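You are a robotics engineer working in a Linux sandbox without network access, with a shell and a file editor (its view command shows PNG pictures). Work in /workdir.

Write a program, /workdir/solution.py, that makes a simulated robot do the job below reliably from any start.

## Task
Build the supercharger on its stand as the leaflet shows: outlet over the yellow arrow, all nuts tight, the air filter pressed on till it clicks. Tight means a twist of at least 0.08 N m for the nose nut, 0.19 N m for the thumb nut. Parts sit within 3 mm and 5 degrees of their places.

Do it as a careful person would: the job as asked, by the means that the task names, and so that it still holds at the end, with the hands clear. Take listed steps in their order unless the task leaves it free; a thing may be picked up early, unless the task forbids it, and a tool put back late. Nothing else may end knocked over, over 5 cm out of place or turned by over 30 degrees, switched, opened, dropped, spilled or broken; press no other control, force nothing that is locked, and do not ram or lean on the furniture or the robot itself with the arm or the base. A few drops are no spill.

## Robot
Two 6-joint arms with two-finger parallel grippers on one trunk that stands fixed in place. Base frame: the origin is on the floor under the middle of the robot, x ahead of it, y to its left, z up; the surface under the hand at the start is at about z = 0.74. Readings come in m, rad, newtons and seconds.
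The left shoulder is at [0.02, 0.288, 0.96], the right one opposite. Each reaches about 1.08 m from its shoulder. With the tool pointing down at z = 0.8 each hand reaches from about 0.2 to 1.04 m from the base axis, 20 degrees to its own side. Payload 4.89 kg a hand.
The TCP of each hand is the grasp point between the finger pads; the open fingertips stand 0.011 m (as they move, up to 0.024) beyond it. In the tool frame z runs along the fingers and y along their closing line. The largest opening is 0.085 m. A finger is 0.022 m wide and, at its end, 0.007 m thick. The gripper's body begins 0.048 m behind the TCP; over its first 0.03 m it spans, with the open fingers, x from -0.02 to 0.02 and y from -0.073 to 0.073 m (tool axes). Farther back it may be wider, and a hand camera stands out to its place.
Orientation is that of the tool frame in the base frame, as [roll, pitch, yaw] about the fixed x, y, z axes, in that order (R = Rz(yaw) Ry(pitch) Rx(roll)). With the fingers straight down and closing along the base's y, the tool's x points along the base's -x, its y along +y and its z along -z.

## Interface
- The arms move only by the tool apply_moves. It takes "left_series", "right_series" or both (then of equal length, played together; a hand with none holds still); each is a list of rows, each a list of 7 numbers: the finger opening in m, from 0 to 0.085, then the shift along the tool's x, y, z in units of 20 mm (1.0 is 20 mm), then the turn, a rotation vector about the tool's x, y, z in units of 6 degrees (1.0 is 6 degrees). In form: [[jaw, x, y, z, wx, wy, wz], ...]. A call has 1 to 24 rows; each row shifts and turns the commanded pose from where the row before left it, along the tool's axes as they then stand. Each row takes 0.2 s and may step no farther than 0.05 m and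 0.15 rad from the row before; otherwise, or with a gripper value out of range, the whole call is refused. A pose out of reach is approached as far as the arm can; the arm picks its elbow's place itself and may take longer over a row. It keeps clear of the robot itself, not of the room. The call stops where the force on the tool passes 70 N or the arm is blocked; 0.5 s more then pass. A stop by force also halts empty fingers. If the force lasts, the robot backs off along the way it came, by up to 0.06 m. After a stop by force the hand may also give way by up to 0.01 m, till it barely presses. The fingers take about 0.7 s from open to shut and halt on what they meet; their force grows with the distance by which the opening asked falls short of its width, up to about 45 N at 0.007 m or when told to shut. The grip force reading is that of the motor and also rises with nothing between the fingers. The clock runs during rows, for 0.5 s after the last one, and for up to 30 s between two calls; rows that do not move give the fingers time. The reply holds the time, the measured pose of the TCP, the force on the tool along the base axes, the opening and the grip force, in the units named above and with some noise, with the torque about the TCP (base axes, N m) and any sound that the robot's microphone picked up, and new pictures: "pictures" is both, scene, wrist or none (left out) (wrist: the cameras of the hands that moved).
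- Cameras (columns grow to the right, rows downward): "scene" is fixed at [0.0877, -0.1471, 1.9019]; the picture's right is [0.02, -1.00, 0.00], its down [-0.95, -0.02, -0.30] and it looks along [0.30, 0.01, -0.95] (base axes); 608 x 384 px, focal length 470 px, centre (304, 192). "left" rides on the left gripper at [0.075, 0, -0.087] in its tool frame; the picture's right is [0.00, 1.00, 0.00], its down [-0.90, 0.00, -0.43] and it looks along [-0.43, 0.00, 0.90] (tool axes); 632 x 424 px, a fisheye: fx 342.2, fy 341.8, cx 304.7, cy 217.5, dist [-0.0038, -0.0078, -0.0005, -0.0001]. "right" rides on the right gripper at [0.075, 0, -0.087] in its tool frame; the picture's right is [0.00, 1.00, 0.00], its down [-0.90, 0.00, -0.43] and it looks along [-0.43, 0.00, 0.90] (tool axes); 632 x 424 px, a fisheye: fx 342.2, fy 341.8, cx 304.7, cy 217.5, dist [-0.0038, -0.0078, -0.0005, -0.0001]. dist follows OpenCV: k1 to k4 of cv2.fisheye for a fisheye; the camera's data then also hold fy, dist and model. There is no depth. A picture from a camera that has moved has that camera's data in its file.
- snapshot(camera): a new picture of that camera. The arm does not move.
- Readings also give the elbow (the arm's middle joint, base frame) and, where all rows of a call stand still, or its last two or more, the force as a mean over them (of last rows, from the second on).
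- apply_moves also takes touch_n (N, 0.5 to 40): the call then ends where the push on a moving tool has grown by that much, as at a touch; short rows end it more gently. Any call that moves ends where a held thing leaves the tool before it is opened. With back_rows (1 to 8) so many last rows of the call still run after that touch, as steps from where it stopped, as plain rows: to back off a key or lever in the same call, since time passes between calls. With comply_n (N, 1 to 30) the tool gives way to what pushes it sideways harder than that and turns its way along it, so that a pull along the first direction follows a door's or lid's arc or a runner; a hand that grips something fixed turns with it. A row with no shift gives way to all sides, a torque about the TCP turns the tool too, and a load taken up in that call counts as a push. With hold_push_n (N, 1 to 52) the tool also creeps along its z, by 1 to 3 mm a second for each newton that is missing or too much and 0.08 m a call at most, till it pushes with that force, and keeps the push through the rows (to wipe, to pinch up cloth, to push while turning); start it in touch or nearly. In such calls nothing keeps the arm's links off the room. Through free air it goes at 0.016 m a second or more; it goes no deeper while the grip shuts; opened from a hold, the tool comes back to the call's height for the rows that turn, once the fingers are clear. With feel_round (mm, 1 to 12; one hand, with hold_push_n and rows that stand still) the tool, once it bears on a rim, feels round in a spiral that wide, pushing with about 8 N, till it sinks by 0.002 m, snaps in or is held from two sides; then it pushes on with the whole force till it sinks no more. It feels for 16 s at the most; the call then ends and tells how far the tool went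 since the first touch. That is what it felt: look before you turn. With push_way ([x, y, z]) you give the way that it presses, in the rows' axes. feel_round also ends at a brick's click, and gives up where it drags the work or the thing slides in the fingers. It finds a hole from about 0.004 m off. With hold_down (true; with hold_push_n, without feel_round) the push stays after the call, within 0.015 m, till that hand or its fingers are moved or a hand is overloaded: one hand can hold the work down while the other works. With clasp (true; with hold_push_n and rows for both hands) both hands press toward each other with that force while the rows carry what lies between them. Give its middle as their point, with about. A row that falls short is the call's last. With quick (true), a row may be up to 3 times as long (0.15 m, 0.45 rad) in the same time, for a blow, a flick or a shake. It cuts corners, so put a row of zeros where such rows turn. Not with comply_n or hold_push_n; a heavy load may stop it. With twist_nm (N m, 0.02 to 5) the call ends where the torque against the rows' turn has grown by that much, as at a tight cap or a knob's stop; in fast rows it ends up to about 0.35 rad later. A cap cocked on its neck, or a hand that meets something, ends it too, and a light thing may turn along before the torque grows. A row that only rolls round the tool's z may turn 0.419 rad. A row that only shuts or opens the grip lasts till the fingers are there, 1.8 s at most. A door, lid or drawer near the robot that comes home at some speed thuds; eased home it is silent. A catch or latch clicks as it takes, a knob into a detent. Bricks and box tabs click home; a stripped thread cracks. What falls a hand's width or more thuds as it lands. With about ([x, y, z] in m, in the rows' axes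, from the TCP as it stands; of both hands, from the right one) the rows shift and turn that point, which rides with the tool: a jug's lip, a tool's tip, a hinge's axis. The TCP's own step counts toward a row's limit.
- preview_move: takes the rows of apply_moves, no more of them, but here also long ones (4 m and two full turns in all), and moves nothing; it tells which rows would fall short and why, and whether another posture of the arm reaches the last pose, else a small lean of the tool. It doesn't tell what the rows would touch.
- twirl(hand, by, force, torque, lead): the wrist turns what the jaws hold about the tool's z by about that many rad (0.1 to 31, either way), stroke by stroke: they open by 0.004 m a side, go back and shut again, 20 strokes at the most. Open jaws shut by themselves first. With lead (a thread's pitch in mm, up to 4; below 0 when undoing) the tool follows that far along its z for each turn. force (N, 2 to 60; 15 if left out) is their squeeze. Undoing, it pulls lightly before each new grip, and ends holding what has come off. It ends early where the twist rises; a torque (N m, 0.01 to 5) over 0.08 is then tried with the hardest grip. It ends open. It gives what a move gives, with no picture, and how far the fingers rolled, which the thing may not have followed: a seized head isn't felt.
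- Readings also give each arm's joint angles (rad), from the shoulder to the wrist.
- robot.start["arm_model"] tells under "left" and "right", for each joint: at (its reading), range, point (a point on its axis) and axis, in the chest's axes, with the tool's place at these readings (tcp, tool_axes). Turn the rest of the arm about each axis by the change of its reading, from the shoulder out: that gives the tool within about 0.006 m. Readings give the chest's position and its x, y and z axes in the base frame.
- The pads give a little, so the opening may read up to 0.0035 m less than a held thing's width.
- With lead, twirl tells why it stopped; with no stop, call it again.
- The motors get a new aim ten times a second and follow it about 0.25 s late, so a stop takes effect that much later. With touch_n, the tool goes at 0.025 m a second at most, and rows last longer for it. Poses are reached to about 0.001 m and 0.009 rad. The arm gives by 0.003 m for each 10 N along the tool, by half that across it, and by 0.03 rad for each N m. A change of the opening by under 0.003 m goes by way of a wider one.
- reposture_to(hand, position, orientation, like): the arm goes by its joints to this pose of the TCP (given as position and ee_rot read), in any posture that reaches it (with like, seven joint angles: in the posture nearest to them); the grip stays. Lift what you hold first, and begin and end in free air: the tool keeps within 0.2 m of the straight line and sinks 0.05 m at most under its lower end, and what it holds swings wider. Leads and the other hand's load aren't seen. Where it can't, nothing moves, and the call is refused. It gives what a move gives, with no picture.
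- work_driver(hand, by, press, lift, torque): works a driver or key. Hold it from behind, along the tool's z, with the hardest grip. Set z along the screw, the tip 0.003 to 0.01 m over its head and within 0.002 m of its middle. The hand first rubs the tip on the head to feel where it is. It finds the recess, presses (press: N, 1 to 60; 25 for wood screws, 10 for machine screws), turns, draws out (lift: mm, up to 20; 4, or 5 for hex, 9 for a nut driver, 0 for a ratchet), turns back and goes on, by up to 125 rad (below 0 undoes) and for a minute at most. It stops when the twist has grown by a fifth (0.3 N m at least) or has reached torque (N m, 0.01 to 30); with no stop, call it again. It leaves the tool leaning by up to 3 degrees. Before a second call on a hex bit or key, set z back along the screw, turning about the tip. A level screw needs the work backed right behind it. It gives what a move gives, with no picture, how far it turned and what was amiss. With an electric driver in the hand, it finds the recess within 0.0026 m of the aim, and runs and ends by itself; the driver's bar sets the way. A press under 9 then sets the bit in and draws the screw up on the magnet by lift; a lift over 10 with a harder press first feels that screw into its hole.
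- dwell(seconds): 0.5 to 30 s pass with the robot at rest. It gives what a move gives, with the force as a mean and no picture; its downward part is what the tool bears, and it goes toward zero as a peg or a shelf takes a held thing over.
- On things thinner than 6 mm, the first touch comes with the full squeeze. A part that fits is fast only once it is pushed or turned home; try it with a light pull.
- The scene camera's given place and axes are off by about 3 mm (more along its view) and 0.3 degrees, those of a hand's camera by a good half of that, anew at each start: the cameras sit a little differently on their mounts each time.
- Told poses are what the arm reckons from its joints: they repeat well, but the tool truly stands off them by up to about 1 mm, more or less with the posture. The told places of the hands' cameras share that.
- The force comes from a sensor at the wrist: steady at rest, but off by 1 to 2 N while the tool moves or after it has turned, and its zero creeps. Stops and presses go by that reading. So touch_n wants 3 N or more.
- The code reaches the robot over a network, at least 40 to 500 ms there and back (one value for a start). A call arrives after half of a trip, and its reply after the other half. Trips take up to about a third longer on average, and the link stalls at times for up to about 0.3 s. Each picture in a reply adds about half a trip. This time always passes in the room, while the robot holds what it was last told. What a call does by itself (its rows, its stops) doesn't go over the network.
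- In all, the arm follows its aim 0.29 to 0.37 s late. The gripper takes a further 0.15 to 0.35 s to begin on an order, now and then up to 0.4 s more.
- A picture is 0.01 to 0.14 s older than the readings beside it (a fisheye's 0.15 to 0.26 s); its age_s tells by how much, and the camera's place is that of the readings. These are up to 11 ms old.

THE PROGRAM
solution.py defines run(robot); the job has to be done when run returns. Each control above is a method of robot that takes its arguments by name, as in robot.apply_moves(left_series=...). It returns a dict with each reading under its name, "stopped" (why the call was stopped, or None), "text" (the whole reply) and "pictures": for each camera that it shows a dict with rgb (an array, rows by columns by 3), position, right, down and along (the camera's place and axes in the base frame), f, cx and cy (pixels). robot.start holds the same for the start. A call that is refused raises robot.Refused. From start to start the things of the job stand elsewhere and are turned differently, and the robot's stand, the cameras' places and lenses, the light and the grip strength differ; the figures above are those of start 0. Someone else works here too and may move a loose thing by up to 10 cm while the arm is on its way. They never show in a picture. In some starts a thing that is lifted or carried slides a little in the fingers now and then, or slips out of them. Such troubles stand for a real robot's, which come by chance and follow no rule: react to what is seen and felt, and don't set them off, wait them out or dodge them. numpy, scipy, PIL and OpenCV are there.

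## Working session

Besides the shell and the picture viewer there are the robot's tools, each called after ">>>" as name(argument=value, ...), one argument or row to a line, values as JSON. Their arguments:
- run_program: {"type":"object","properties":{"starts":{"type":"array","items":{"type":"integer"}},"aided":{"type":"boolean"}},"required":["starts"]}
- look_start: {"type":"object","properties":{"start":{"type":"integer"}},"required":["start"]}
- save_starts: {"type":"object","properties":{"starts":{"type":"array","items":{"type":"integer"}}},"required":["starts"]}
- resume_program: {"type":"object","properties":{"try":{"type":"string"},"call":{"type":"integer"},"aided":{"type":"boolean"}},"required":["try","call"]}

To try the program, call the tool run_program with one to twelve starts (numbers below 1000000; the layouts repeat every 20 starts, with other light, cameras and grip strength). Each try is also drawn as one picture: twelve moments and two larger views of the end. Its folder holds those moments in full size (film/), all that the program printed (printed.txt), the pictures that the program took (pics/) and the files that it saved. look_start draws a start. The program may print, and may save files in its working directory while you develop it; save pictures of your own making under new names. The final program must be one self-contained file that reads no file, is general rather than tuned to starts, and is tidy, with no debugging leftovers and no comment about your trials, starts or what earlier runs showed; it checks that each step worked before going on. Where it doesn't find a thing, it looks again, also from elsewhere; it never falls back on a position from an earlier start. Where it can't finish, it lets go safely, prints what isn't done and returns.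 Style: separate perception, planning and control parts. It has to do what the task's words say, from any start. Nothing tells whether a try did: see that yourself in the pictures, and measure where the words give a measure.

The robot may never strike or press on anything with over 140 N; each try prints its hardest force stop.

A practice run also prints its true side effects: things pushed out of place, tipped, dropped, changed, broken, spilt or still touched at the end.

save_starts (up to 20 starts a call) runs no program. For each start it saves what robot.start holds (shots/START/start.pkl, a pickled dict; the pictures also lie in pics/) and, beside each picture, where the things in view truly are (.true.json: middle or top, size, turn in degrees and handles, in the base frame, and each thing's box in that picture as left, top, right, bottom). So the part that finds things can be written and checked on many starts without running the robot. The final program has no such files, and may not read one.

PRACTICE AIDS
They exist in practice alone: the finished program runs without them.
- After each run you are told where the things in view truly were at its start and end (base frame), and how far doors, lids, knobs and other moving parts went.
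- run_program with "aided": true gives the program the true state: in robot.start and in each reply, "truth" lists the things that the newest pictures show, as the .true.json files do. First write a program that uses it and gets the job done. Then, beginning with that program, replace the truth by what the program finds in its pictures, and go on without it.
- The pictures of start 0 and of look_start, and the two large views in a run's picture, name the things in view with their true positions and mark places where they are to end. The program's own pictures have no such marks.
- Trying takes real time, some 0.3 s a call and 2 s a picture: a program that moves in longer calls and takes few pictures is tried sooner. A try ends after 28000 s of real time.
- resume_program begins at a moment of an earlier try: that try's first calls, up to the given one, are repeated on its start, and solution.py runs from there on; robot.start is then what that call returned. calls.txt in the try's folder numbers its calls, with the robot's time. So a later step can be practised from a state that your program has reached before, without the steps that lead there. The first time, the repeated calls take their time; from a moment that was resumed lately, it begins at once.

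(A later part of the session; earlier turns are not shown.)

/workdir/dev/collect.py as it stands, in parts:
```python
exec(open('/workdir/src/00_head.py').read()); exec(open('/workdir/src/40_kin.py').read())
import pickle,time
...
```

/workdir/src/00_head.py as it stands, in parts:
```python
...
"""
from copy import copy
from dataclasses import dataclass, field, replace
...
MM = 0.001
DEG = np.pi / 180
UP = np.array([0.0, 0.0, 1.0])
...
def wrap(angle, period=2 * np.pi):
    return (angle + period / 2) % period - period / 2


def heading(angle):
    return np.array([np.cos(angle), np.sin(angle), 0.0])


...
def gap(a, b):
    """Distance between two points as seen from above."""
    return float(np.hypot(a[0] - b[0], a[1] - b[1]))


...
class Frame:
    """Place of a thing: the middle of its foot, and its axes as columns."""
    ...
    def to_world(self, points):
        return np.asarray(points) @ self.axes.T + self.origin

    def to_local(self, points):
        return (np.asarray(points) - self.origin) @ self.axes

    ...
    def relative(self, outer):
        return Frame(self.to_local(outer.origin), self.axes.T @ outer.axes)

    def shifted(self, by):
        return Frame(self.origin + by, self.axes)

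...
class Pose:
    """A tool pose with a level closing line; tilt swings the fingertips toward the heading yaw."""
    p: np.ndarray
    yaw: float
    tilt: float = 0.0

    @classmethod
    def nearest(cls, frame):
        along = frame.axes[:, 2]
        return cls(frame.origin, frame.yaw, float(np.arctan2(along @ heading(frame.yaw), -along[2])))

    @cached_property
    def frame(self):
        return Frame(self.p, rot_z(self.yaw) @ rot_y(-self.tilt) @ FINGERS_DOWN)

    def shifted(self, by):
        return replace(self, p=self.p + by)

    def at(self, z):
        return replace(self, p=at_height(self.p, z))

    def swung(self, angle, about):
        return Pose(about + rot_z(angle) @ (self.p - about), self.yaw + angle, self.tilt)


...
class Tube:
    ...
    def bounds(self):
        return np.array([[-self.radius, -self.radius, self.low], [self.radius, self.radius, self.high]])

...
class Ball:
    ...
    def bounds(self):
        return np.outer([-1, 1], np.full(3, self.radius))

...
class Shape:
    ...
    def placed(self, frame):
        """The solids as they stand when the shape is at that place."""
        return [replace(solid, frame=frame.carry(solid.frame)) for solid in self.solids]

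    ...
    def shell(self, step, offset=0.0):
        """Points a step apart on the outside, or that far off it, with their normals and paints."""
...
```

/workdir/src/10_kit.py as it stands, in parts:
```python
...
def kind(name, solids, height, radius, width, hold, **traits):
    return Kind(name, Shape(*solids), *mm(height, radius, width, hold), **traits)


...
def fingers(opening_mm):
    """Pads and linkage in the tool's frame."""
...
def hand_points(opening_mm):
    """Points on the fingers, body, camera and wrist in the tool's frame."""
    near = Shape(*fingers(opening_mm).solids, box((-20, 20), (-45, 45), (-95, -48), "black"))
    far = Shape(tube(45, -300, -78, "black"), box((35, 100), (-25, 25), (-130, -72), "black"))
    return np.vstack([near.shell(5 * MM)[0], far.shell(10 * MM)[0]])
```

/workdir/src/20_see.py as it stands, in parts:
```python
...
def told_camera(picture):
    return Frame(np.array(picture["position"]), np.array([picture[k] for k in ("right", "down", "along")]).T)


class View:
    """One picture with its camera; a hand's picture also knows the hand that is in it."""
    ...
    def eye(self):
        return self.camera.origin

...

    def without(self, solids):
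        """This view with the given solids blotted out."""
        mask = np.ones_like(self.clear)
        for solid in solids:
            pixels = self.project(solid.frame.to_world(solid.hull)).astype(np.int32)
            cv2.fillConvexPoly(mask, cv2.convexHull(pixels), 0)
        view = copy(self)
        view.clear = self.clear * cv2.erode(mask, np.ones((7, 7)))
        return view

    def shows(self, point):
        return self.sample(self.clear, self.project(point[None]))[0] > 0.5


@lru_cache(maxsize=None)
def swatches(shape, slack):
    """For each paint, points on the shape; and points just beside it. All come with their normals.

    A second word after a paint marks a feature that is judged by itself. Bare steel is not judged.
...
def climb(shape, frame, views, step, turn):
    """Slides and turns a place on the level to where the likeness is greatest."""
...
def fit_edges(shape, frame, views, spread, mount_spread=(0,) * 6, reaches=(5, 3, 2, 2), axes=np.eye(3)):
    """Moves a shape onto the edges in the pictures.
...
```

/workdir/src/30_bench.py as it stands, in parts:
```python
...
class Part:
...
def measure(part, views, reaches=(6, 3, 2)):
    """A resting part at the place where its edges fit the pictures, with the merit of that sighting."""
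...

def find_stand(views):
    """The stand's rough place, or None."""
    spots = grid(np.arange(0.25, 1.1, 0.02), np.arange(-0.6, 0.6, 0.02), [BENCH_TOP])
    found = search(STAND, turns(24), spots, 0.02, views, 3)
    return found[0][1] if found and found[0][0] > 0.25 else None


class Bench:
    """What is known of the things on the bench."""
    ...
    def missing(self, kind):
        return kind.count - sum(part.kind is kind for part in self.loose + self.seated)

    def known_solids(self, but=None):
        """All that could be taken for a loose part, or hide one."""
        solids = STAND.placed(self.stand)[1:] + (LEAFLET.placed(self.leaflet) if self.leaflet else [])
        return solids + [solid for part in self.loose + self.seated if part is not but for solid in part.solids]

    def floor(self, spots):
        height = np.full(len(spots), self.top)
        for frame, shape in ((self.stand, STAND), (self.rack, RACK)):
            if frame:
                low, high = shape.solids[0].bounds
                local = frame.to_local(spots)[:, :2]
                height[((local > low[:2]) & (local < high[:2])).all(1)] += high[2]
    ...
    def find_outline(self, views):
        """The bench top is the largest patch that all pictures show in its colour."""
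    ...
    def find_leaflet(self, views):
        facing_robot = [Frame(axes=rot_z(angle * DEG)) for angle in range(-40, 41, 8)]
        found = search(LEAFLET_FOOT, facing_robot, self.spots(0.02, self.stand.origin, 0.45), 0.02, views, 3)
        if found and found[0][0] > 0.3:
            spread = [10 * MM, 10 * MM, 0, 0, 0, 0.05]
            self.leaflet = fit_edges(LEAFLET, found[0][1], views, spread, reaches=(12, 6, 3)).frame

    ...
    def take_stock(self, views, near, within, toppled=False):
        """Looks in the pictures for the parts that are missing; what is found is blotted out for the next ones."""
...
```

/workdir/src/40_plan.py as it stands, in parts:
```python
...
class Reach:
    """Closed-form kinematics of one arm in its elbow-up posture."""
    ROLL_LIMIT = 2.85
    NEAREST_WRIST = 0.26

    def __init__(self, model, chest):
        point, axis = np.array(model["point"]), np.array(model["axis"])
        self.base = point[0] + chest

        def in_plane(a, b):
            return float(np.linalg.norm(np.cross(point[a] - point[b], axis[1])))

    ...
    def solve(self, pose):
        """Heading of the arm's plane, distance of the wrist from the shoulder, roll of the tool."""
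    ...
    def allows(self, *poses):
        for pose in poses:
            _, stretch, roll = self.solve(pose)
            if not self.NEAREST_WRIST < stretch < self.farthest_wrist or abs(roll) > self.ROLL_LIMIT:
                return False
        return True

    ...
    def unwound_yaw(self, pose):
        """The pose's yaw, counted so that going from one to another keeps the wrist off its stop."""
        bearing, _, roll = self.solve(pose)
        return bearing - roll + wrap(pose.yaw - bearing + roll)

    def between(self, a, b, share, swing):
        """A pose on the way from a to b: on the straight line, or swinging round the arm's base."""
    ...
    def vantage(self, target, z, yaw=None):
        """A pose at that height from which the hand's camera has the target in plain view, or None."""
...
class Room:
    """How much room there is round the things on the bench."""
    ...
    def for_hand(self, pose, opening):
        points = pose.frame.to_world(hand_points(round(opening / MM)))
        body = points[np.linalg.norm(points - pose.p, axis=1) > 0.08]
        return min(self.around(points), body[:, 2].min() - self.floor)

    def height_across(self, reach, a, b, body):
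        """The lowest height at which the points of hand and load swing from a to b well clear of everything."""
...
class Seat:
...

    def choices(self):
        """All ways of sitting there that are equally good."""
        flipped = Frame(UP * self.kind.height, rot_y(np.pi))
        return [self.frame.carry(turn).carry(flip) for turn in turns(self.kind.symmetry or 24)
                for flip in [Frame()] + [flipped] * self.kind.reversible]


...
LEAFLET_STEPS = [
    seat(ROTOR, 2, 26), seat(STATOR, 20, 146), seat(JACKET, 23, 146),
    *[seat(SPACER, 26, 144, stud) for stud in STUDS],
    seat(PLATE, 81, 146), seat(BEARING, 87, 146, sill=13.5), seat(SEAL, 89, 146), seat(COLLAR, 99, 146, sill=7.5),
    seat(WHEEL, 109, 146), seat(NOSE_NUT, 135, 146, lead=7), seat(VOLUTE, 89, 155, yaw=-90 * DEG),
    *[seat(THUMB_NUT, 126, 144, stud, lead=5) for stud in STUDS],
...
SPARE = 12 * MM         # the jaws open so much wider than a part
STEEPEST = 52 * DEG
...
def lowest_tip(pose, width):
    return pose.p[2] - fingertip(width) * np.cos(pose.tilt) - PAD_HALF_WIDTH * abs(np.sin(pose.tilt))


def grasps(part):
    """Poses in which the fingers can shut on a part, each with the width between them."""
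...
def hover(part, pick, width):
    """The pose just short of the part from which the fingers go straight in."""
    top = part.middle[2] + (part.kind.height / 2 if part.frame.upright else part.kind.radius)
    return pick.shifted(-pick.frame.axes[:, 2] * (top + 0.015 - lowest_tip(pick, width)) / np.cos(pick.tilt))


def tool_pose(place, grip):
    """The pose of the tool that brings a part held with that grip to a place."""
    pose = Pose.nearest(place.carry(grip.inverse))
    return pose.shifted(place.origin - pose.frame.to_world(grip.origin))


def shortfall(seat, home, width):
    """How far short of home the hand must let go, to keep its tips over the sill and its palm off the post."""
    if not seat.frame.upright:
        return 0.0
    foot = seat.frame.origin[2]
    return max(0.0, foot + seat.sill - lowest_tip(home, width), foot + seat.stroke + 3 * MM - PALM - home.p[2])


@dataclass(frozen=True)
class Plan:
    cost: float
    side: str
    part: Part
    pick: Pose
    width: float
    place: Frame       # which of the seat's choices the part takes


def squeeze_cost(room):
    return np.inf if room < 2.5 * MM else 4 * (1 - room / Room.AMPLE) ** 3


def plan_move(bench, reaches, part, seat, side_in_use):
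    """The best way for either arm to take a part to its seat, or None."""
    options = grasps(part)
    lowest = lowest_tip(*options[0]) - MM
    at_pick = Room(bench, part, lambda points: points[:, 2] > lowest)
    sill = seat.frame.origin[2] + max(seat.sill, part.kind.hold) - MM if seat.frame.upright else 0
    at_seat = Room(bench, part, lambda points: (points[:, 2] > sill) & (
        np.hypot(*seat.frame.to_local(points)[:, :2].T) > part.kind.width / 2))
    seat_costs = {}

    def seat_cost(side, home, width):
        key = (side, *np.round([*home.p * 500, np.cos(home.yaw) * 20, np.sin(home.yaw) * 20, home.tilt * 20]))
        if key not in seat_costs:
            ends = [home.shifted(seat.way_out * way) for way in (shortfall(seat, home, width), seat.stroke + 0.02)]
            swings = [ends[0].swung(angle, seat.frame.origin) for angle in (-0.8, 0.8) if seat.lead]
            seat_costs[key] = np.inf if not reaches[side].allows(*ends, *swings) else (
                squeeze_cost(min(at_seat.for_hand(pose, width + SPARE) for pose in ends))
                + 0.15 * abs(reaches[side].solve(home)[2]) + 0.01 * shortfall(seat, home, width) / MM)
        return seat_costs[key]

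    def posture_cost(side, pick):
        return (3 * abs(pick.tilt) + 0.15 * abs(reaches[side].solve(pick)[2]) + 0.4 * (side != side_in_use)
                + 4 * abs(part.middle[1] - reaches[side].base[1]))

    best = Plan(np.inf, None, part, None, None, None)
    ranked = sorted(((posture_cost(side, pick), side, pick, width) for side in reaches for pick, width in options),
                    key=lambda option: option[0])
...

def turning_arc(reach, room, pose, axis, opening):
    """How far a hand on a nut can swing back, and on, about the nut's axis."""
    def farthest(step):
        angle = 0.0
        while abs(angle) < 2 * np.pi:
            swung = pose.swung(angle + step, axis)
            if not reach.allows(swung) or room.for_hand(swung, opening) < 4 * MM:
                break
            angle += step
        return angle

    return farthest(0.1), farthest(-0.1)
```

```bash
cd /workdir && python3 - <<'EOF'
s=open('src/40_plan.py').read()
s=s.replace("NEAREST_WRIST = 0.26","NEAREST_WRIST = 0.17")
a=s.index('@dataclass(frozen=True)\nclass Plan'); b=s.index('def turning_arc')
s=s[:a]+'''@dataclass(frozen=True)
class Plan:
    side: str
    part: Part
    pick: Pose
    width: float
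    place: Frame = None     # which of the seat's choices the part takes

    @property
    def home(self):
        return tool_pose(self.place, self.pick.frame.relative(self.part.frame))


def squeeze_cost(room):
    return np.inf if room < 2.5 * MM else 4 * (1 - room / Room.AMPLE) ** 3


class Planner:
    """Ways for either arm to take a part to a seat."""

    def __init__(self, bench, reaches, part, seat):
        self.reaches, self.part, self.seat = reaches, part, seat
        self.grasps = grasps(part)
        lowest = lowest_tip(*self.grasps[0]) - MM
        self.at_pick = Room(bench, part, lambda points: points[:, 2] > lowest)
        self.at_seat = room_at(bench, seat, part)
        self.seat_costs = {}

    def posture_cost(self, side, pick):
        reach = self.reaches[side]
        return 3 * abs(pick.tilt) + 0.15 * abs(reach.solve(pick)[2]) + 4 * abs(self.part.middle[1] - reach.base[1])

    def pick_cost(self, plan):
        poses = plan.pick, hover(self.part, plan.pick, plan.width)
        if not self.reaches[plan.side].allows(*poses, plan.pick.shifted(0.1 * UP)):
            return np.inf
        return squeeze_cost(min(self.at_pick.for_hand(pose, plan.width + SPARE) for pose in poses))

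    def seat_cost(self, plan):
        seat, reach = self.seat, self.reaches[plan.side]
        tool = plan.place.carry(self.part.frame.relative(plan.pick.frame))
        if abs(tool.axes[2, 1]) > 0.03 or -tool.axes[2, 2] < np.cos(STEEPEST):
            return np.inf
        home = Pose.nearest(tool)
        key = (plan.side, *np.round([*home.p * 500, *heading(home.yaw) * 20, home.tilt * 20]))
        if key not in self.seat_costs:
            short = shortfall(seat, home, plan.width)
            ends = [home.shifted(seat.way_out * way) for way in (short, seat.stroke + 0.02)]
            swings = [ends[0].swung(angle, seat.frame.origin) for angle in (-0.8, 0.8) if seat.lead]
            self.seat_costs[key] = np.inf if not reach.allows(*ends, *swings) else (
                squeeze_cost(min(self.at_seat.for_hand(pose, plan.width + SPARE) for pose in ends))
                + 0.15 * abs(reach.solve(home)[2]) + 30 * short)
        return self.seat_costs[key]

    def plans(self, side_in_use):
        """Yields whole plans with their costs, the cheapest first; each is worked out only when its turn comes."""
        order = count()
        queue = [(self.posture_cost(side, pick) + 0.4 * (side != side_in_use), next(order),
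                  Plan(side, self.part, pick, width)) for side in self.reaches for pick, width in self.grasps]
        heapq.heapify(queue)
        while queue and np.isfinite(queue[0][0]):
            cost, _, plan = heapq.heappop(queue)
            if plan.place:
                yield cost, plan
                continue
            cost += self.pick_cost(plan)
            for place in self.seat.choices if np.isfinite(cost) else []:
                whole = replace(plan, place=place)
                heapq.heappush(queue, (cost + self.seat_cost(whole), next(order), whole))


def room_at(bench, seat, part):
    """The room for a hand at a seat, leaving out what is under its fingertips or between them."""
    sill = seat.frame.origin[2] + max(seat.sill, seat.kind.hold) - MM if seat.frame.upright else bench.top
    return Room(bench, part, lambda points: (points[:, 2] > sill)
                & (np.hypot(*seat.frame.to_local(points)[:, :2].T) > seat.kind.width / 2))


def ranked_plans(bench, reaches, parts, seat, side_in_use):
    planners = [Planner(bench, reaches, part, seat).plans(side_in_use) for part in parts]
    return (plan for _, plan in heapq.merge(*planners, key=lambda item: item[0]))


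'''+s[b:]
s=s.replace("    def choices(self):","    @cached_property\n    def choices(self):")
open('src/40_plan.py','w').write(s)
s=open('src/00_head.py').read()
s=s.replace("from copy import copy","import heapq\nfrom copy import copy").replace("lru_cache\n\nimport cv2","lru_cache\nfrom itertools import count, islice\n\nimport cv2")
open('src/00_head.py','w').write(s)
s=open('src/30_bench.py').read()
s=s.replace('''def find_stand(views):''','''def seen_grip(kind, grip, view):
    """How a part sits in the hand by one picture, given how it sat last: it may have slid and swung between the pads."""
    fit = fit_edges(kind.shape, view.tool.carry(grip), [view], [3 * MM, 0.5 * MM, 3 * MM, 0, 0.03, 0],
                    reaches=(12, 7, 4, 2), axes=view.tool.axes)
    return replace(fit, frame=view.tool.relative(fit.frame))


def calibrate(stand, views):
    """The stand's true place and how one hand's camera sits on its mount, from several of its pictures."""
    stand = climb(STAND, stand, views, 8 * MM, 3 * DEG)[1]
    return fit_edges(STAND, stand, views, [5 * MM, 5 * MM, 0.1 * MM, 0, 0, 0.05], [2 * MM] * 3 + [0.003] * 3,
                     reaches=(8, 5, 3, 2, 2))


def find_stand(views):''')
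s+='''
    def check(self, part, view):
        """Whether a part is still at its place; if so, that place is measured anew."""
        view = view.without(self.known_solids(but=part, nearer_than=(part, view.eye)))
        near = Part(part.kind, climb(part.kind.shape, part.frame, [view], 2 * MM, 0)[1])
        found = max((measure(guess, [view]) for guess in (part, near)), key=lambda sighting: sighting.merit)
        if found.merit < self.BELIEVED / 2:
            return False
        part.frame, part.merit = found.frame, found.merit
        return True

    def review(self, view, target):
        """Checks a part and its neighbours against a new picture, and follows those that were moved."""
        around = target.middle
        neighbours = [part for part in self.loose if gap(part.middle, around) < 0.14 and view.shows(part.middle)]
        doubted = [part for part in {target, *neighbours} if not self.check(part, view)]
        self.loose = [part for part in self.loose if part not in doubted]
        if doubted:
            self.take_stock([view], around, 0.22)
        self.loose += [part for part in doubted if part is not target and self.missing(part.kind)]
'''
s=s.replace('''    def known_solids(self, but=None):
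        """All that could be taken for a loose part, or hide one."""
        solids = STAND.placed(self.stand)[1:] + (LEAFLET.placed(self.leaflet) if self.leaflet else [])
        return solids + [solid for part in self.loose + self.seated if part is not but for solid in part.solids]
''','''    def known_solids(self, but=None):
        """All that could be taken for a loose part, or hide one."""
        solids = STAND.placed(self.stand)[1:] + (LEAFLET.placed(self.leaflet) if self.leaflet else [])
        return solids + [solid for part in self.loose + self.seated if part is not but for solid in part.solids]

    def in_front_of(self, part, eye):
        """The known solids that may hide some of a part from the eye."""
        return [solid for solid in self.known_solids(but=part)
                if solid.frame.to_world(solid.hull)[:, 2].max() > part.middle[2]
                and gap(solid.frame.to_world(solid.bounds.mean(0)), eye) < gap(part.middle, eye)]
''')
s=s.replace("view.without(self.known_solids(but=part, nearer_than=(part, view.eye)))","view.without(self.in_front_of(part, view.eye))")
open('src/30_bench.py','w').write(s)
s=open('src/20_see.py').read()
s=s.replace('''    def without(self, solids):''','''    def remounted(self, mount):
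        view = copy(self)
        view.camera = told_camera(self.picture).carry(mount)
        return view

    def without(self, solids):''')
open('src/20_see.py','w').write(s)
EOF
cat > src/50_control.py <<'EOF'


# ======================================================================
# Control
# ======================================================================

class Setback(Exception):
    """A step did not work out; it can be tried again."""


class Arm:
    """One arm with its hand and camera. Every move starts from the pose that was last measured."""
    ROW_SHIFT, ROW_TURN = 20 * MM, 6 * DEG
    MOST_ROWS = 24

    def __init__(self, robot, side):
        self.robot, self.side = robot, side
        self.reach = Reach(robot.start["arm_model"][side], np.array(robot.start["chest position"]))
        self.read(robot.start)
        self.tool_in_camera = told_camera(robot.start["pictures"][side]).relative(self.frame)
        self.mount = Frame()
        self.stand = None      # the stand's place as this arm reckons it
        self.jaws = WIDEST

    def read(self, reply):
        self.reply = reply
        self.frame = Frame(np.array(reply[f"{self.side}_position"]),
                           Rotation.from_euler("xyz", reply[f"{self.side}_ee_rot"]).as_matrix())
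        self.opening = reply[f"{self.side}_opening"]

    @property
    def pose(self):
        return Pose.nearest(self.frame)

    @property
    def stopped(self):
        return self.reply.get("stopped") or ""

    def look(self):
        picture = self.robot.snapshot(camera=self.side)["pictures"][self.side]
        return View(picture, told_camera(picture).carry(self.tool_in_camera), self.opening, self.mount)

    def rows(self, poses):
        frames = [self.frame] + [pose.frame for pose in poses]
        steps = [a.relative(b) for a, b in zip(frames, frames[1:])]
        return [[self.jaws, *step.origin / self.ROW_SHIFT, *Rotation.from_matrix(step.axes).as_rotvec() / self.ROW_TURN]
                for step in steps]

    def rows_along(self, pose_at, stride, turn):
        """The fewest equal rows along a path that keep within a stride and a turn."""
        number = 1
        while True:
            rows = np.array(self.rows([pose_at((i + 1) / number) for i in range(number)]))
            shifts, turns_ = (np.linalg.norm(rows[:, axes], axis=1).max() for axes in (slice(1, 4), slice(4, 7)))
            excess = max(shifts * self.ROW_SHIFT / stride, turns_ * self.ROW_TURN / turn)
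            if excess <= 1 or number > 200:
                return rows.tolist()
            number = max(number + 1, int(number * excess))

    def play(self, rows, **options):
        self.read(self.robot.apply_moves(**{f"{self.side}_series": rows}, pictures="none", **options))
        if "left the tool" in self.stopped:
            raise Setback("it slipped out of the fingers")

    def move(self, goal, stride=0.048, turn=0.145, swing=False, **options):
        """Goes to a pose; tells whether it got through without a stop."""
        for _ in range(12):
            start = self.pose
            rows = self.rows_along(lambda share: self.reach.between(start, goal, share, swing), stride, turn)
            self.play(rows[:self.MOST_ROWS], **options)
            if self.stopped or len(rows) <= self.MOST_ROWS:
                break
        return not self.stopped

    def go(self, goal, **options):
        """A move through free air."""
        if not self.move(goal, **options) or np.linalg.norm(self.frame.origin - goal.p) > 0.01:
            raise Setback(f"the {self.side} hand did not get through")

    def settle(self, goal):
        for _ in range(3):
            if np.linalg.norm(self.frame.origin - goal.p) > 0.3 * MM:
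                self.go(goal)

    def feel(self, goal, force, stride=2 * MM):
        """Goes toward a pose till it meets something; tells whether it did."""
        return not self.move(goal, stride=stride, touch_n=force)

    def travel(self, goal, room, load=None):
        """Goes up, across and down to a pose, clear of all that is known; load is points in the tool's frame."""
        body = hand_points(round(self.jaws / MM))
        z = room.height_across(self.reach, self.pose, goal, body if load is None else np.vstack([body, load]))
        if z > self.pose.p[2] + 3 * MM:
            self.move(self.pose.at(z))
        brisk = dict(stride=0.08, turn=0.3, quick=True) if load is None else {}
        if z > goal.p[2] + 3 * MM:
            self.move(goal.at(z), swing=True, **brisk)
            self.go(goal)
        else:
            self.go(goal, swing=True, **brisk)

    def can_reach(self, poses):
        """Asks the robot whether the arm gets through these poses."""
        path = [self.reach.between(a, b, share, True)
                for a, b in zip([self.pose] + poses, poses) for share in (1 / 3, 2 / 3, 1)]
        try:
            return "fall short" not in self.robot.preview_move(**{f"{self.side}_series": self.rows(path)})["text"]
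        except self.robot.Refused:
            return False

    def set_jaws(self, opening):
        self.jaws = float(np.clip(opening, 0, WIDEST))
        self.play([[self.jaws, 0, 0, 0, 0, 0, 0]])

    def shut_on(self, width):
        """Grips hard; tells whether something of that width is between the pads."""
        self.set_jaws(width - 10 * MM)
        return self.holds(width)

    def holds(self, width):
        return abs(self.opening - width) < 3 * MM

    def stroke(self, angle, axis, sink, turn=0.4, **options):
        """Swings about an upright axis while sinking; tells how far it got."""
        start = self.pose
        yaw = self.reach.unwound_yaw(start)
        rows = self.rows_along(lambda share: start.swung(share * angle, axis).shifted(-share * sink * UP), 0.04, turn)
        self.play(rows[:self.MOST_ROWS], quick=True, **options)
        return self.reach.unwound_yaw(self.pose) - yaw
EOF
cat > src/60_job.py <<'EOF'


# ======================================================================
# The job
# ======================================================================

@dataclass
class Hold:
    """A part in a hand."""
    arm: Arm
    part: Part
    width: float
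    grip: Frame        # the part in the tool's frame
    seen: Frame        # the same, as the hand's camera saw it while the part still rested

    @property
    def load(self):
        return self.grip.to_world(self.part.kind.shape.shell(5 * MM)[0])

    @property
    def frame(self):
        return self.arm.frame.carry(self.grip)


class Job:
    TRIES = 5
    LOOKOUT_Z = 1.06

    def __init__(self, robot):
        self.robot = robot
        self.arms = {side: Arm(robot, side) for side in ("right", "left")}
        self.reaches = {side: arm.reach for side, arm in self.arms.items()}
        self.arm = self.bench = None
        self.steps = list(LEAFLET_STEPS)

    # ----- getting about

    def park(self, arm):
        rest = Pose(np.array([0.40, np.copysign(0.50, arm.reach.base[1]), 1.12]), 0.0)
        if self.bench:
            arm.travel(rest, Room(self.bench))
        else:
            arm.move(arm.pose.at(max(arm.pose.p[2], self.LOOKOUT_Z)))
            arm.go(rest, swing=True)

    def use(self, side):
        """Only one arm is over the bench at a time."""
        if self.arm and self.arm.side != side:
            self.park(self.arm)
        self.arm = self.arms[side]
        return self.arm

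    def look_at(self, target, z, yaw=None):
        self.arm.jaws = WIDEST
        pose = self.arm.reach.vantage(target, z, yaw)
        if pose is None:
            raise Setback("no place to look from")
        self.arm.travel(pose, Room(self.bench))
        return self.arm.look()

    # ----- taking stock

    def survey(self):
        for arm in self.arms.values():
            self.park(arm)
        stand = find_stand([View(self.robot.snapshot(camera="scene")["pictures"]["scene"])])
        self.bench = Bench(stand)
        views = []
        for side in self.arms:
            views += self.survey_side(self.use(side))
        self.bench.find_outline(views)
        self.bench.find_leaflet(views)
        self.bench.take_stock(views, self.bench.stand.origin, 0.56)

    def survey_side(self, arm):
        """Looks over one half of the bench, and learns this arm's camera on the stand."""
        middle, outward = self.bench.stand.origin, np.sign(arm.reach.base[1])
        wide = [self.look_at(middle + (ahead, outward * aside, 0), self.LOOKOUT_Z, 0.0)
                for ahead, aside in ((0.15, 0.30), (-0.13, 0.26))]
        bearing = arm.reach.bearing(middle)
        wide.append(self.look_at(middle, self.LOOKOUT_Z, bearing + wrap(45 * DEG - bearing, 90 * DEG)))
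        close = []
        for roll in (0, -2.1, 2.1):
            arm.travel(Pose(middle + 0.19 * UP, bearing + roll), Room(self.bench))
            close.append(arm.look())
        fit = calibrate(self.bench.stand, wide[-1:] + close)
        arm.mount, arm.stand, self.bench.stand = fit.mount, fit.frame, fit.frame
        return [view.remounted(arm.mount) for view in wide]

    # ----- picking

    def choose(self, parts, seat):
        """The best plan that the robot can also carry out."""
        for plan in islice(ranked_plans(self.bench, self.reaches, parts, seat, self.arm.side), 0, 200, 1):
            before, home = hover(plan.part, plan.pick, plan.width), plan.home
            over = home.shifted(seat.way_out * (seat.stroke + 0.02))
            z = max(before.p[2], over.p[2])
            if self.use(plan.side).can_reach([before.at(z), plan.pick, plan.pick.at(z), over.at(z), home]):
                return plan
        raise Setback("no way to take it to its place")

    def approach(self, seat):
        """Finds a part for the seat, has a close look at it and plans its move."""
        parts = [part for part in self.bench.loose if part.kind is seat.kind]
        if not parts:
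            raise Setback("it is not to be seen")
        plan = self.choose(parts, seat)
        view = self.look_at(plan.part.middle, max(self.bench.top + 0.19, plan.pick.p[2] + 0.08), plan.pick.yaw)
        self.bench.review(view, plan.part)
        if plan.part not in self.bench.loose:
            raise Setback("it is no longer where it was")
        return self.choose([plan.part], seat)

    def pick(self, plan):
        arm, part, width = self.arm, plan.part, plan.width
        planned = part.frame
        arm.jaws = min(width + SPARE, WIDEST)
        arm.travel(hover(part, plan.pick, width), Room(self.bench))
        if not self.bench.check(part, arm.look()):
            raise Setback("it is no longer where it was")
        pick = Pose.nearest(part.frame.carry(planned.relative(plan.pick.frame)))
        arm.settle(hover(part, pick, width))
        if arm.feel(pick, 5, stride=5 * MM):
            raise Setback("the fingers met something on the way in")
        arm.settle(pick)
        if not arm.shut_on(width):
            raise Setback("the fingers did not get hold of it")
        view = arm.look()
        grip = view.tool.relative(measure(part, [view], reaches=(8, 4, 2)).frame)
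        self.bench.loose.remove(part)
        return Hold(arm, part, width, grip, seen_grip(part.kind, grip, view).frame)

    def check_grip(self, hold):
        """Follows the part if it has slid in the fingers."""
        if not hold.arm.holds(hold.width):
            raise Setback("it slipped out of the fingers")
        now = seen_grip(hold.part.kind, hold.seen, hold.arm.look()).frame
        if np.linalg.norm(now.origin - hold.seen.origin) > 1.5 * MM:
            hold.grip, hold.seen = now.carry(hold.seen.relative(hold.grip)), now

    # ----- fitting

    def carry(self, hold, seat, place):
        """Brings the part to just short of its seat; gives the pose in which it will be home."""
        arm, ahead = hold.arm, seat.way_out * (seat.stroke + 12 * MM)
        arm.move(arm.pose.shifted(0.03 * UP), stride=0.012)
        arm.travel(tool_pose(place, hold.grip).shifted(ahead), Room(self.bench), hold.load)
        self.check_grip(hold)
        home = tool_pose(place, hold.grip)
        arm.settle(home.shifted(seat.way_out * (seat.stroke + 4 * MM)))
        return home

    def slide_on(self, arm, seat, home, end):
        """Feels the part along its way in, to so far short of home; gives how far short it stays."""
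        def short():
            return float((arm.frame.origin - home.p) @ seat.way_out)

        for way, stride in ((seat.stroke - 16 * MM, 2 * MM), (end + 5 * MM, 5 * MM), (end, 2 * MM)):
            way = max(way, end)
            if short() > way + MM and arm.feel(home.shifted(seat.way_out * way), 8, stride):
                break
        return short()

    def let_go(self, hold):
        arm = hold.arm
        arm.set_jaws(hold.width + SPARE)
        arm.move(arm.pose.shifted(-arm.frame.axes[:, 2] * 0.03), stride=0.02)

    def screw(self, hold, seat):
        arm, axis = hold.arm, seat.frame.origin
        back, on = turning_arc(arm.reach, room_at(self.bench, seat, None), arm.pose, axis, hold.width + 8 * MM)
        angle, total = on, 0.0
        for _ in range(30):
            arm.set_jaws(hold.width - 2.5 * MM)
            turned = arm.stroke(angle, axis, -angle / (2 * np.pi) * MM, twist_nm=0.12)
            total += turned
            if arm.stopped:
                break
            arm.set_jaws(hold.width + 7 * MM)
            arm.stroke(back - on, axis, 0)
            angle = on - back

    def install(self, step):
        plan = self.approach(step.on(self.bench.stand))
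        arm = self.arm
        seat = step.on(arm.stand)
        place = arm.stand.carry(self.bench.stand.relative(plan.place))
        hold = self.pick(plan)
        home = self.carry(hold, seat, place)
        end = shortfall(seat, home, hold.width)
        short = self.slide_on(arm, seat, home, end or -3 * MM)
        print(f"{seat.kind.name}: short {short / MM:.1f} end {end / MM:.1f}")
        if seat.lead:
            self.screw(hold, seat)
        self.let_go(hold)
        self.bench.seated.append(Part(seat.kind, plan.place))
        self.look_at(seat.frame.origin, self.bench.top + 0.2, home.yaw)

    def recover(self):
        arm = self.arm
        arm.set_jaws(max(arm.jaws, arm.opening + SPARE))
        arm.move(arm.pose.shifted(-arm.frame.axes[:, 2] * 0.03), stride=0.02)

    def do_step(self, step):
        for _ in range(self.TRIES):
            try:
                return self.install(step)
            except Setback as setback:
                print(f"{step.kind.name}: {setback}")
                self.recover()
        raise Setback("out of tries")

    def build(self):
        if not self.bench:
            self.survey()
        while self.steps:
            self.do_step(self.steps[0])
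            self.steps.pop(0)
        self.park(self.arm)


def run(robot):
    Job(robot).build()
EOF
cat > dev/wrap.py <<'EOF'
# dev recorder; exec'd after the sources.  CFG = dict(stop=n steps, resume=path, after=callable)
import pickle,sys,time as _t,io,traceback,os
np.set_printoptions(precision=1,suppress=True,linewidth=200)
_KN={k.name:k for k in PLAINEST_FIRST}; _SH={'STAND':STAND}
class Rec:
    def __init__(s,robot): s.r=robot; s.start=robot.start; s.Refused=robot.Refused; s.n=0; s.log=[]; s.t=robot.start['time_s']; s.truth=robot.start.get('truth'); s.f=open('trace.txt','a')
    def note(s,*a): print(*a,file=s.f); s.f.flush()
    def __getattr__(s,name):
        fn=getattr(s.r,name)
        def call(**k):
            fr=sys._getframe(1); tags=[]
            while fr and len(tags)<6:
                if fr.f_code.co_name not in ('play','call','<lambda>','<listcomp>','w'): tags.append(fr.f_code.co_name)
                fr=fr.f_back
            s.n+=1
            try: r=fn(**k)
            except s.Refused as e: s.note(s.n,'REFUSED',name,tags,e); raise
            s.t=r.get('time_s',s.t); s.truth=r.get('truth') or s.truth
            lite={a:b for a,b in r.items() if a!='pictures'}; lite['pictures']={c:{a:b for a,b in p.items() if a!='rgb'} for c,p in (r.get('pictures') or {}).items()}
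            s.log.append((s.n,name,tags,k,lite))
            side='left' if 'left_series' in k or k.get('hand')=='left' else 'right'; line='%d t%.0f %s'%(s.n,s.t,'<'.join(tags[:3]))
            if side+'_position' in r and name!='preview_move':
                line+=' %s n%d p%s F%s T%s o%.1f'%(side[0],len(k.get(side+'_series',[])),np.array(r[side+'_position'])*1e3,np.array(r[side+'_ft_force']),(np.array(r[side+'_ft_torque'])*1e3).round().astype(int),r[side+'_opening']*1e3)
                line+=''.join(' %s=%s'%(a,str(b)[:140]) for a,b in r.items() if b is not None and (a=='stopped' or a not in s.start and 'mean' not in a and 'allow' not in a and 'stopped in' not in a))
            elif name=='preview_move' and 'fall short' in r['text']: line+=' '+r['text'][:150]
            s.note(line); return r
        return call
class Pk(pickle.Pickler):
    def persistent_id(s,o):
        if isinstance(o,Kind): return ('kind',o.name)
        if isinstance(o,Rec): return ('robot',0)
        if isinstance(o,type) and o.__name__ in globals() and globals()[o.__name__] is o and o.__module__==Frame.__module__: return ('cls',o.__name__)
def _dump(o):
    if isinstance(o,Kind): return ('K',o.name)
    if isinstance(o,Rec): return ('R',)
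    if isinstance(o,(Frame,Part,Bench,Arm,Reach,Seat,Pose,Job,Hold,Plan)): return ('O',type(o).__name__,{a:_dump(b) for a,b in vars(o).items() if a not in ('reply','choices') and not(a=='frame' and isinstance(o,Pose))})
    if isinstance(o,list): return ('L',[_dump(x) for x in o])
    if isinstance(o,dict): return ('D',{a:_dump(b) for a,b in o.items()})
    return ('V',o)
def _load(d,rec=None):
    if d[0]=='K': return _KN[d[1]]
    if d[0]=='R': return rec
    if d[0]=='O':
        o=object.__new__(globals()[d[1]]); o.__dict__.update({a:_load(b,rec) for a,b in d[2].items()}); return o
    if d[0]=='L': return [_load(x,rec) for x in d[1]]
    if d[0]=='D': return {a:_load(b,rec) for a,b in d[1].items()}
    return d[1]
def _truth_of(rec,kind,p):
    nm={'spacer':'long spacer','bearing':'sealed bearing'}.get(kind.name,kind.name)
    c=[t for t in rec.truth or [] if t['name']==nm]
    return min(c,key=lambda t:np.linalg.norm(np.array(t['centre'])-p)) if c else None
class _Stop(BaseException): pass
def run(robot):
    rec=Rec(robot); job=Job(rec); looks=[]; T0=_t.time()
    if CFG.get('resume'):
        n,d=pickle.load(open(CFG['resume'],'rb')); old=_load(d,rec); rec.n=n
        job.bench=old.bench; job.steps=list(LEAFLET_STEPS[len(LEAFLET_STEPS)-len(old.steps):]); job.arm=job.arms[old.arm.side]
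        for s_,a in job.arms.items(): o=old.arms[s_]; a.mount,a.stand,a.jaws,a.tool_in_camera=o.mount,o.stand,o.jaws,o.tool_in_camera
    def wrapm(cls,name,post):
        f=getattr(cls,name)
        def w(*a,**k):
            r=f(*a,**k); post(r,*a,**k); return r
        setattr(cls,name,w)
    def wrapf(name,post):
        f=globals()[name]
        def w(*a,**k):
            r=f(*a,**k); post(r,*a,**k); return r
        globals()[name]=w
    def ck(*a,**k):
        done=len(LEAFLET_STEPS)-len(job.steps)+(1 if len(a)>2 else 0); steps=job.steps; job.steps=list(LEAFLET_STEPS[done:])
        pickle.dump((rec.n,_dump(job)),open('ck%02d.pkl'%done,'wb')); job.steps=steps
        msg='== done %d call %d t%.0f real %.0f'%(done,rec.n,rec.t,_t.time()-T0)
        if len(a)>2 and rec.truth:
            p=job.bench.seated[-1]; t=_truth_of(rec,p.kind,p.middle)
            if t: msg+=' %s truth-seat %s tilt %s'%(p.kind.name,(np.array(t['centre'])-p.middle)*1e3,t['tilt'])
        elif len(a)<=2: msg+=' '+' '.join('%s%d'%(p.kind.name.split()[-1][:3],p.merit*100) for p in job.bench.loose)
        rec.note(msg); save()
        if done>=CFG.get('stop',99): raise _Stop
    def save(): pickle.dump((rec.log,looks),open('log.pkl','wb'))
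    wrapm(Job,'survey',ck); wrapm(Job,'do_step',ck)
    wrapm(Arm,'look',lambda v,arm:looks.append((rec.n,arm.side,rec.log[-1][2],_dump(v.tool),arm.opening,_dump(arm.mount),_dump(arm.stand),_dump(job.bench))))
    def chk(r,b,part,view):
        t=_truth_of(rec,part.kind,part.middle); rec.note('   check',part.kind.name,r,'%.2f'%part.merit,(part.middle-t['centre'])*1e3 if t else '')
    wrapm(Bench,'check',chk)
    def sg(r,kind,grip,view,*a,**k):
        rec.note('   seen_grip',kind.name,'at',r.frame.origin*1e3,'d',(r.frame.origin-grip.origin)*1e3,'rot %.1f'%(Rotation.from_matrix(r.frame.axes@grip.axes.T).as_rotvec()[1]/DEG),'sup %.2f'%r.support); looks.append((rec.n,'grip',kind.name,_dump(grip),_dump(r.frame)))
    wrapf('seen_grip',sg)
    wrapm(Job,'choose',lambda p,*a:rec.note('   plan',p.part.kind.name,p.side,'yaw %.0f tilt %.0f > yaw %.0f tilt %.0f'%(wrap(p.pick.yaw)/DEG,p.pick.tilt/DEG,p.home.yaw/DEG,p.home.tilt/DEG)))
    try:
        if CFG.get('before'): CFG['before'](job,rec)
        else: job.build()
    except _Stop: pass
    except Exception: print(traceback.format_exc()[-1500:])
    finally: save()
    if CFG.get('after'):
        try: CFG['after'](job,rec)
        finally: save()
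EOF
cat > mk.sh <<'EOF'
#!/bin/bash
# ./mk.sh final | ./mk.sh 'dict(stop=3)' [extra.py]
cd /workdir; cat src/*.py > main.py
if [ "$1" = final ]; then cp main.py solution.py; else { cat main.py; echo; [ -n "$2" ] && cat "$2"; echo "CFG=${1:-dict()}"; cat dev/wrap.py; } > solution.py; fi
python3 -m py_compile solution.py && python3 -m pyflakes main.py 2>/dev/null; wc -l main.py
EOF
chmod +x mk.sh; ./mk.sh 'dict(stop=4)'
```

```text
1481 main.py
```

>>> run_program(
  starts=[0],
  aided=true,
)

```text
start 0: the program ran to its end; ended at 141 s after 87 calls; force stops 0; side effects: none; picture: runs/015_start0/film.png
truly, at the start (base frame, m): rotor middle [0.625, 0.065, 0.822], turned -90.0 degrees; stator middle [0.559, 0.045, 0.765], turned -83.0 degrees; cooling jacket middle [0.378, 0.038, 0.769], turned -128.0 degrees; long spacer middle [0.345, 0.116, 0.767], turned -9.0 degrees; long spacer middle [0.644, -0.063, 0.767], turned 67.0 degrees; long spacer middle [0.713, 0.185, 0.767], turned 77.0 degrees; long spacer middle [0.652, -0.169, 0.767], turned -32.0 degrees; back plate middle [0.506, 0.22, 0.749], turned -40.0 degrees; sealed bearing middle [0.318, 0.185, 0.746], turned -165.0 degrees; seal ring middle [0.477, -0.266, 0.748], turned 110.0 degrees; shaft collar middle [0.407, -0.04, 0.745], turned 133.0 degrees; compressor wheel middle [0.351, -0.184, 0.753], turned 76.0 degrees; volute middle [0.617, -0.467, 0.775], turned 86.0 degrees; outlet coupler middle [0.39, -0.26, 0.763], turned 90.0 degrees; nose nut middle [0.362, -0.349, 0.75], turned 134.0 degrees; thumb nut middle [0.421, -0.346, 0.748], turned -38.0 degrees
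truly, at the end (base frame, m): rotor middle [0.54, -0.1, 0.814], turned -90.0 degrees; stator middle [0.53, 0.099, 0.765], turned -83.0 degrees; cooling jacket middle [0.378, 0.038, 0.769], turned -128.0 degrees; long spacer middle [0.345, 0.116, 0.767], turned -9.0 degrees; long spacer middle [0.644, -0.063, 0.767], turned 67.0 degrees; long spacer middle [0.713, 0.185, 0.767], turned 77.0 degrees; long spacer middle [0.652, -0.169, 0.767], turned -32.0 degrees; back plate middle [0.506, 0.22, 0.749], turned -40.0 degrees; sealed bearing middle [0.318, 0.185, 0.746], turned -165.0 degrees; seal ring middle [0.477, -0.266, 0.748], turned 110.0 degrees; shaft collar middle [0.407, -0.04, 0.745], turned 133.0 degrees; compressor wheel middle [0.351, -0.184, 0.753], turned 76.0 degrees; volute middle [0.617, -0.467, 0.775], turned 86.0 degrees; outlet coupler middle [0.39, -0.26, 0.763], turned 90.0 degrees; nose nut middle [0.362, -0.349, 0.75], turned 134.0 degrees; thumb nut middle [0.421, -0.346, 0.748], turned -38.0 degrees
rotor: short 6.1 end 0.0
stator: it is no longer where it was
stator: it is no longer where it was
stator: it is not to be seen
stator: it is not to be seen
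stator: it is not to be seen
Traceback (most recent call last):
  File "solution.py", line 1574, in run
    else: job.build()
          ~~~~~~~~~^^
  File "solution.py", line 1475, in build
    self.do_step(self.steps[0])
    ~~~~~~~~~~~~^^^^^^^^^^^^^^^
  File "solution.py", line 1545, in w
    r=f(*a,**k); post(r,*a,**k); return r
  File "solution.py", line 1469, in do_step
    raise Setback("out of tries")
<run_path>.Setback: out of tries
```

```bash
cd /workdir && sed -n '25,200p' runs/015_start0/trace.txt | cut -c1-230; tail -3 runs/015_start0/calls.txt | cut -c1-200; ls runs/015_start0/pics | tail -4
```

```text
25 t40 move<go<travel l n4 p[ 391.3  158.3 1060.4] F[-0.3  0.3 -0.5] T[-50 -50   0] o85.3
26 t40 look<look_at<survey_side
27 t43 move<go<travel l n4 p[ 526.3  -85.9 1060.3] F[ 0.4  2.2 -1.3] T[-330   60   30] o85.3
28 t43 look<look_at<survey_side
29 t45 move<travel<survey_side l n1 p[ 539.1  -98.7 1060.7] F[ 0.1  1.3 -0.9] T[-200   20   20] o85.3
30 t47 move<go<travel l n3 p[ 539.8 -100.1  929.9] F[-0.2  1.9  0.1] T[-270  -30   40] o85.3
31 t47 look<survey_side<survey
32 t50 move<go<travel l n7 p[539.5 -98.8 929.8] F[ 0.3  4.4 -2.5] T[-620   30   70] o85.3
33 t50 look<survey_side<survey
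34 t54 move<go<travel l n15 p[539.5 -99.7 929.7] F[-0.6 -3.6  1.5] T[500 -60 -50] o85.3
35 t54 look<survey_side<survey
== done 0 call 35 t54 real 63 rot100 rin86 nut80 cou67 pla50 vol38 whe43 jac54 fil37 sta36 nut87 nut82 nut82 nut80 bea55 col44 spa62 spa57 spa54 spa35
36 t54 can_reach<choose<approach
   plan rotor left yaw -15 tilt 0 > yaw -30 tilt 0
37 t76 move<travel<look_at l n1 p[539.2 -99.9 959.5] F[-0.4 -2.8  1.2] T[390 -30 -60] o85.3
38 t78 move<go<travel l n6 p[646.9  58.4 961. ] F[-0.5  0.5 -0.8] T[-80 -70  10] o85.3
39 t78 look<look_at<approach
   check rotor True 0.39 [-0.8 -0.2  0. ]
   check stator True 0.15 [-1.4 -0.5  0. ]
   check spacer True 0.68 [-0.7 -0.5  0.5]
40 t78 can_reach<choose<approach
   plan rotor left yaw -15 tilt 0 > yaw -30 tilt 0
41 t81 move<travel<pick l n1 p[623.5  64.8 960.9] F[ 0.1  0.6 -0.2] T[-90  20  10] o21.6
42 t82 move<go<travel l n1 p[624.6  64.7 933.4] F[-0.2  0.2  0.7] T[-40 -40  30] o21.6
43 t82 look<pick<install
   check rotor True 0.40 [ 2.3 -0.7  0. ]
44 t84 move<go<settle l n1 p[627.   64.9 933.3] F[-0.4  0.5 -0.5] T[-80 -50  10] o21.6
45 t85 move<go<settle l n1 p[627.2  64.  934.4] F[-0.6  0.2 -0.4] T[-40 -80  10] o21.6
46 t86 move<go<settle l n1 p[627.2  64.  933.2] F[ 0.1  1.1 -1. ] T[-170   10    0] o21.6
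47 t89 move<feel<pick l n11 p[627.3  64.5 879.4] F[-0.2 -0.4  0.3] T[ 40 -30  10] o21.6
48 t90 move<go<settle l n1 p[627.3  64.5 879.5] F[-0.3  0.   1.1] T[ 10 -60   0] o21.6
49 t92 set_jaws<shut_on<pick l n1 p[627.2  64.3 879.5] F[-0.7 -0.8  1.1] T[-30 -70   0] o9.9
50 t92 look<pick<install
   seen_grip rotor at [ -0.3  -0.4 126. ] d [-0.6  0.  -3.3] rot -1.7 sup 0.76
51 t94 move<carry<install l n3 p[626.9  64.5 909.5] F[-0.3 -0.8 -1.8] T[110 -50 -10] o9.9
52 t95 move<travel<carry l n1 p[627.3  64.4 954.3] F[ 0.7 -0.5 -1.3] T[ 50  80 -10] o9.9
53 t97 move<travel<carry l n4 p[ 540.4 -100.4  954.5] F[ 0.1 -0.1 -1.6] T[ 0 20  0] o9.9
54 t98 move<go<travel l n1 p[539.7 -99.5 907.2] F[ 0.3  0.  -1.1] T[10 40 20] o9.9
55 t98 look<check_grip<carry
   seen_grip rotor at [  1.1  -0.2 126.9] d [1.5 0.2 0.9] rot -0.1 sup 0.76
56 t100 move<go<settle l n1 p[ 541.7 -100.6  899.6] F[ 0.4  0.2 -1.3] T[-30  50   0] o9.9
57 t101 move<go<settle l n1 p[ 541.4 -100.4  900. ] F[ 0.1  0.1 -1.3] T[-20  20  20] o9.9
58 t102 move<go<settle l n1 p[ 541.4 -100.4  900.1] F[ 0.   0.2 -1. ] T[-30   0   0] o9.9
59 t105 move<feel<slide_on l n10 p[ 541.3 -100.9  879.9] F[-0.1  0.2 -2.3] T[-30 -30   0] o9.9
60 t106 move<feel<slide_on l n2 p[ 541.5 -101.6  878.2] F[-0.3 -0.8 -1.6] T[-10 -70  10] o9.9 stopped=stopped in row 2 (left hand): the force on the tool changed by as much as was asked; the commanded pose now lies on the row's li
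61 t108 set_jaws<let_go<install l n1 p[ 541.7 -100.6  878. ] F[-0.5  0.2  0.3] T[-30 -60 -10] o22.0
62 t109 move<let_go<install l n2 p[ 541.4 -100.6  908.1] F[-0.8 -0.1 -0.8] T[  40 -110  -30] o22.0
63 t111 move<travel<look_at l n1 p[ 541.1 -100.5  940. ] F[-0.1  0.  -0.6] T[  0 -30 -20] o85.3
64 t112 move<go<travel l n1 p[ 547.7 -104.8  940.2] F[-0.7  0.1  0. ] T[ -30 -110    0] o85.3
65 t112 look<look_at<install
== done 1 call 65 t112 real 102 rotor truth-seat [ 0.3  0.  -0. ] tilt 0
66 t112 can_reach<choose<approach
   plan stator left yaw -45 tilt 0 > yaw -45 tilt 0
67 t116 move<travel<look_at l n2 p[570.   31.4 939.6] F[-0.4  0.4 -0.7] T[-40 -60   0] o85.3
68 t118 move<go<travel l n1 p[569.1  33.3 930.2] F[-0.6  0.3 -0.5] T[ -30 -100    0] o85.3
69 t118 look<look_at<approach
   check stator True 0.16 [-1.  0.  0.]
   check spacer True 0.73 [-0.4 -0.8  0.5]
70 t118 can_reach<choose<approach
   plan stator left yaw -45 tilt 0 > yaw -45 tilt 0
71 t121 move<travel<pick l n1 p[558.1  44.9 929.7] F[-0.2  0.8  0.2] T[-100  -40   10] o60.3
72 t123 move<go<travel l n3 p[558.3  44.7 826.1] F[ 0.2  0.2 -0.1] T[-30  20  20] o60.3
73 t123 look<pick<install
   check stator False 0.16 [ 28. -54.   0.]
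74 t125 set_jaws<recover<do_step l n1 p[558.2  44.9 826.1] F[0.7 0.4 0.2] T[-60 100  10] o72.4
75 t126 move<recover<do_step l n2 p[558.3  44.8 856.5] F[-0.3  0.3 -0.6] T[-40 -60 -10] o72.4
76 t126 can_reach<choose<approach
   plan stator left yaw -45 tilt 0 > yaw -45 tilt 0
77 t129 move<travel<look_at l n2 p[558.1  45.  929.6] F[-0.2  0.6 -1. ] T[-90 -30 -10] o85.3
78 t130 move<go<travel l n1 p[569.8  32.7 931. ] F[-0.3  0.  -0.8] T[  0 -30 -10] o85.3
79 t130 look<look_at<approach
   check stator False 0.16 [ 28. -54.   0.]
   check spacer True 0.75 [-0.7 -0.1  0.5]
80 t132 set_jaws<recover<do_step l n1 p[569.9  32.8 930.1] F[-0.4  0.6  0.1] T[-80 -50   0] o85.3
81 t133 move<recover<do_step l n2 p[569.7  33.  960.6] F[-0.2  0.8 -0.5] T[-90 -20 -20] o85.3
82 t135 set_jaws<recover<do_step l n1 p[569.9  33.  960.4] F[ 0.   0.7 -1. ] T[-90   0 -10] o85.3
83 t136 move<recover<do_step l n2 p[570.1  33.3 990.1] F[-0.5  0.1 -1.1] T[-10 -80 -20] o85.3
84 t137 set_jaws<recover<do_step l n1 p[570.1  33.2 989.9] F[-0.4  0.1 -1. ] T[-20 -50 -10] o85.3
85 t138 move<recover<do_step l n2 p[ 569.5   33.4 1020.3] F[ 0.1  0.8 -0.6] T[-120    0    0] o85.3
86 t139 set_jaws<recover<do_step l n1 p[ 569.6   33.4 1020.3] F[-0.1  1.4 -0.9] T[-190  -30  -10] o85.3
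87 t141 move<recover<do_step l n2 p[ 569.9   34.1 1050.5] F[-0.6  0.4 -0.7] T[-40 -80   0] o85.3
85 138.3 s apply_moves
86 139.4 s apply_moves
87 140.7 s apply_moves
089_left.json
089_left.png
096_left.json
096_left.png
```

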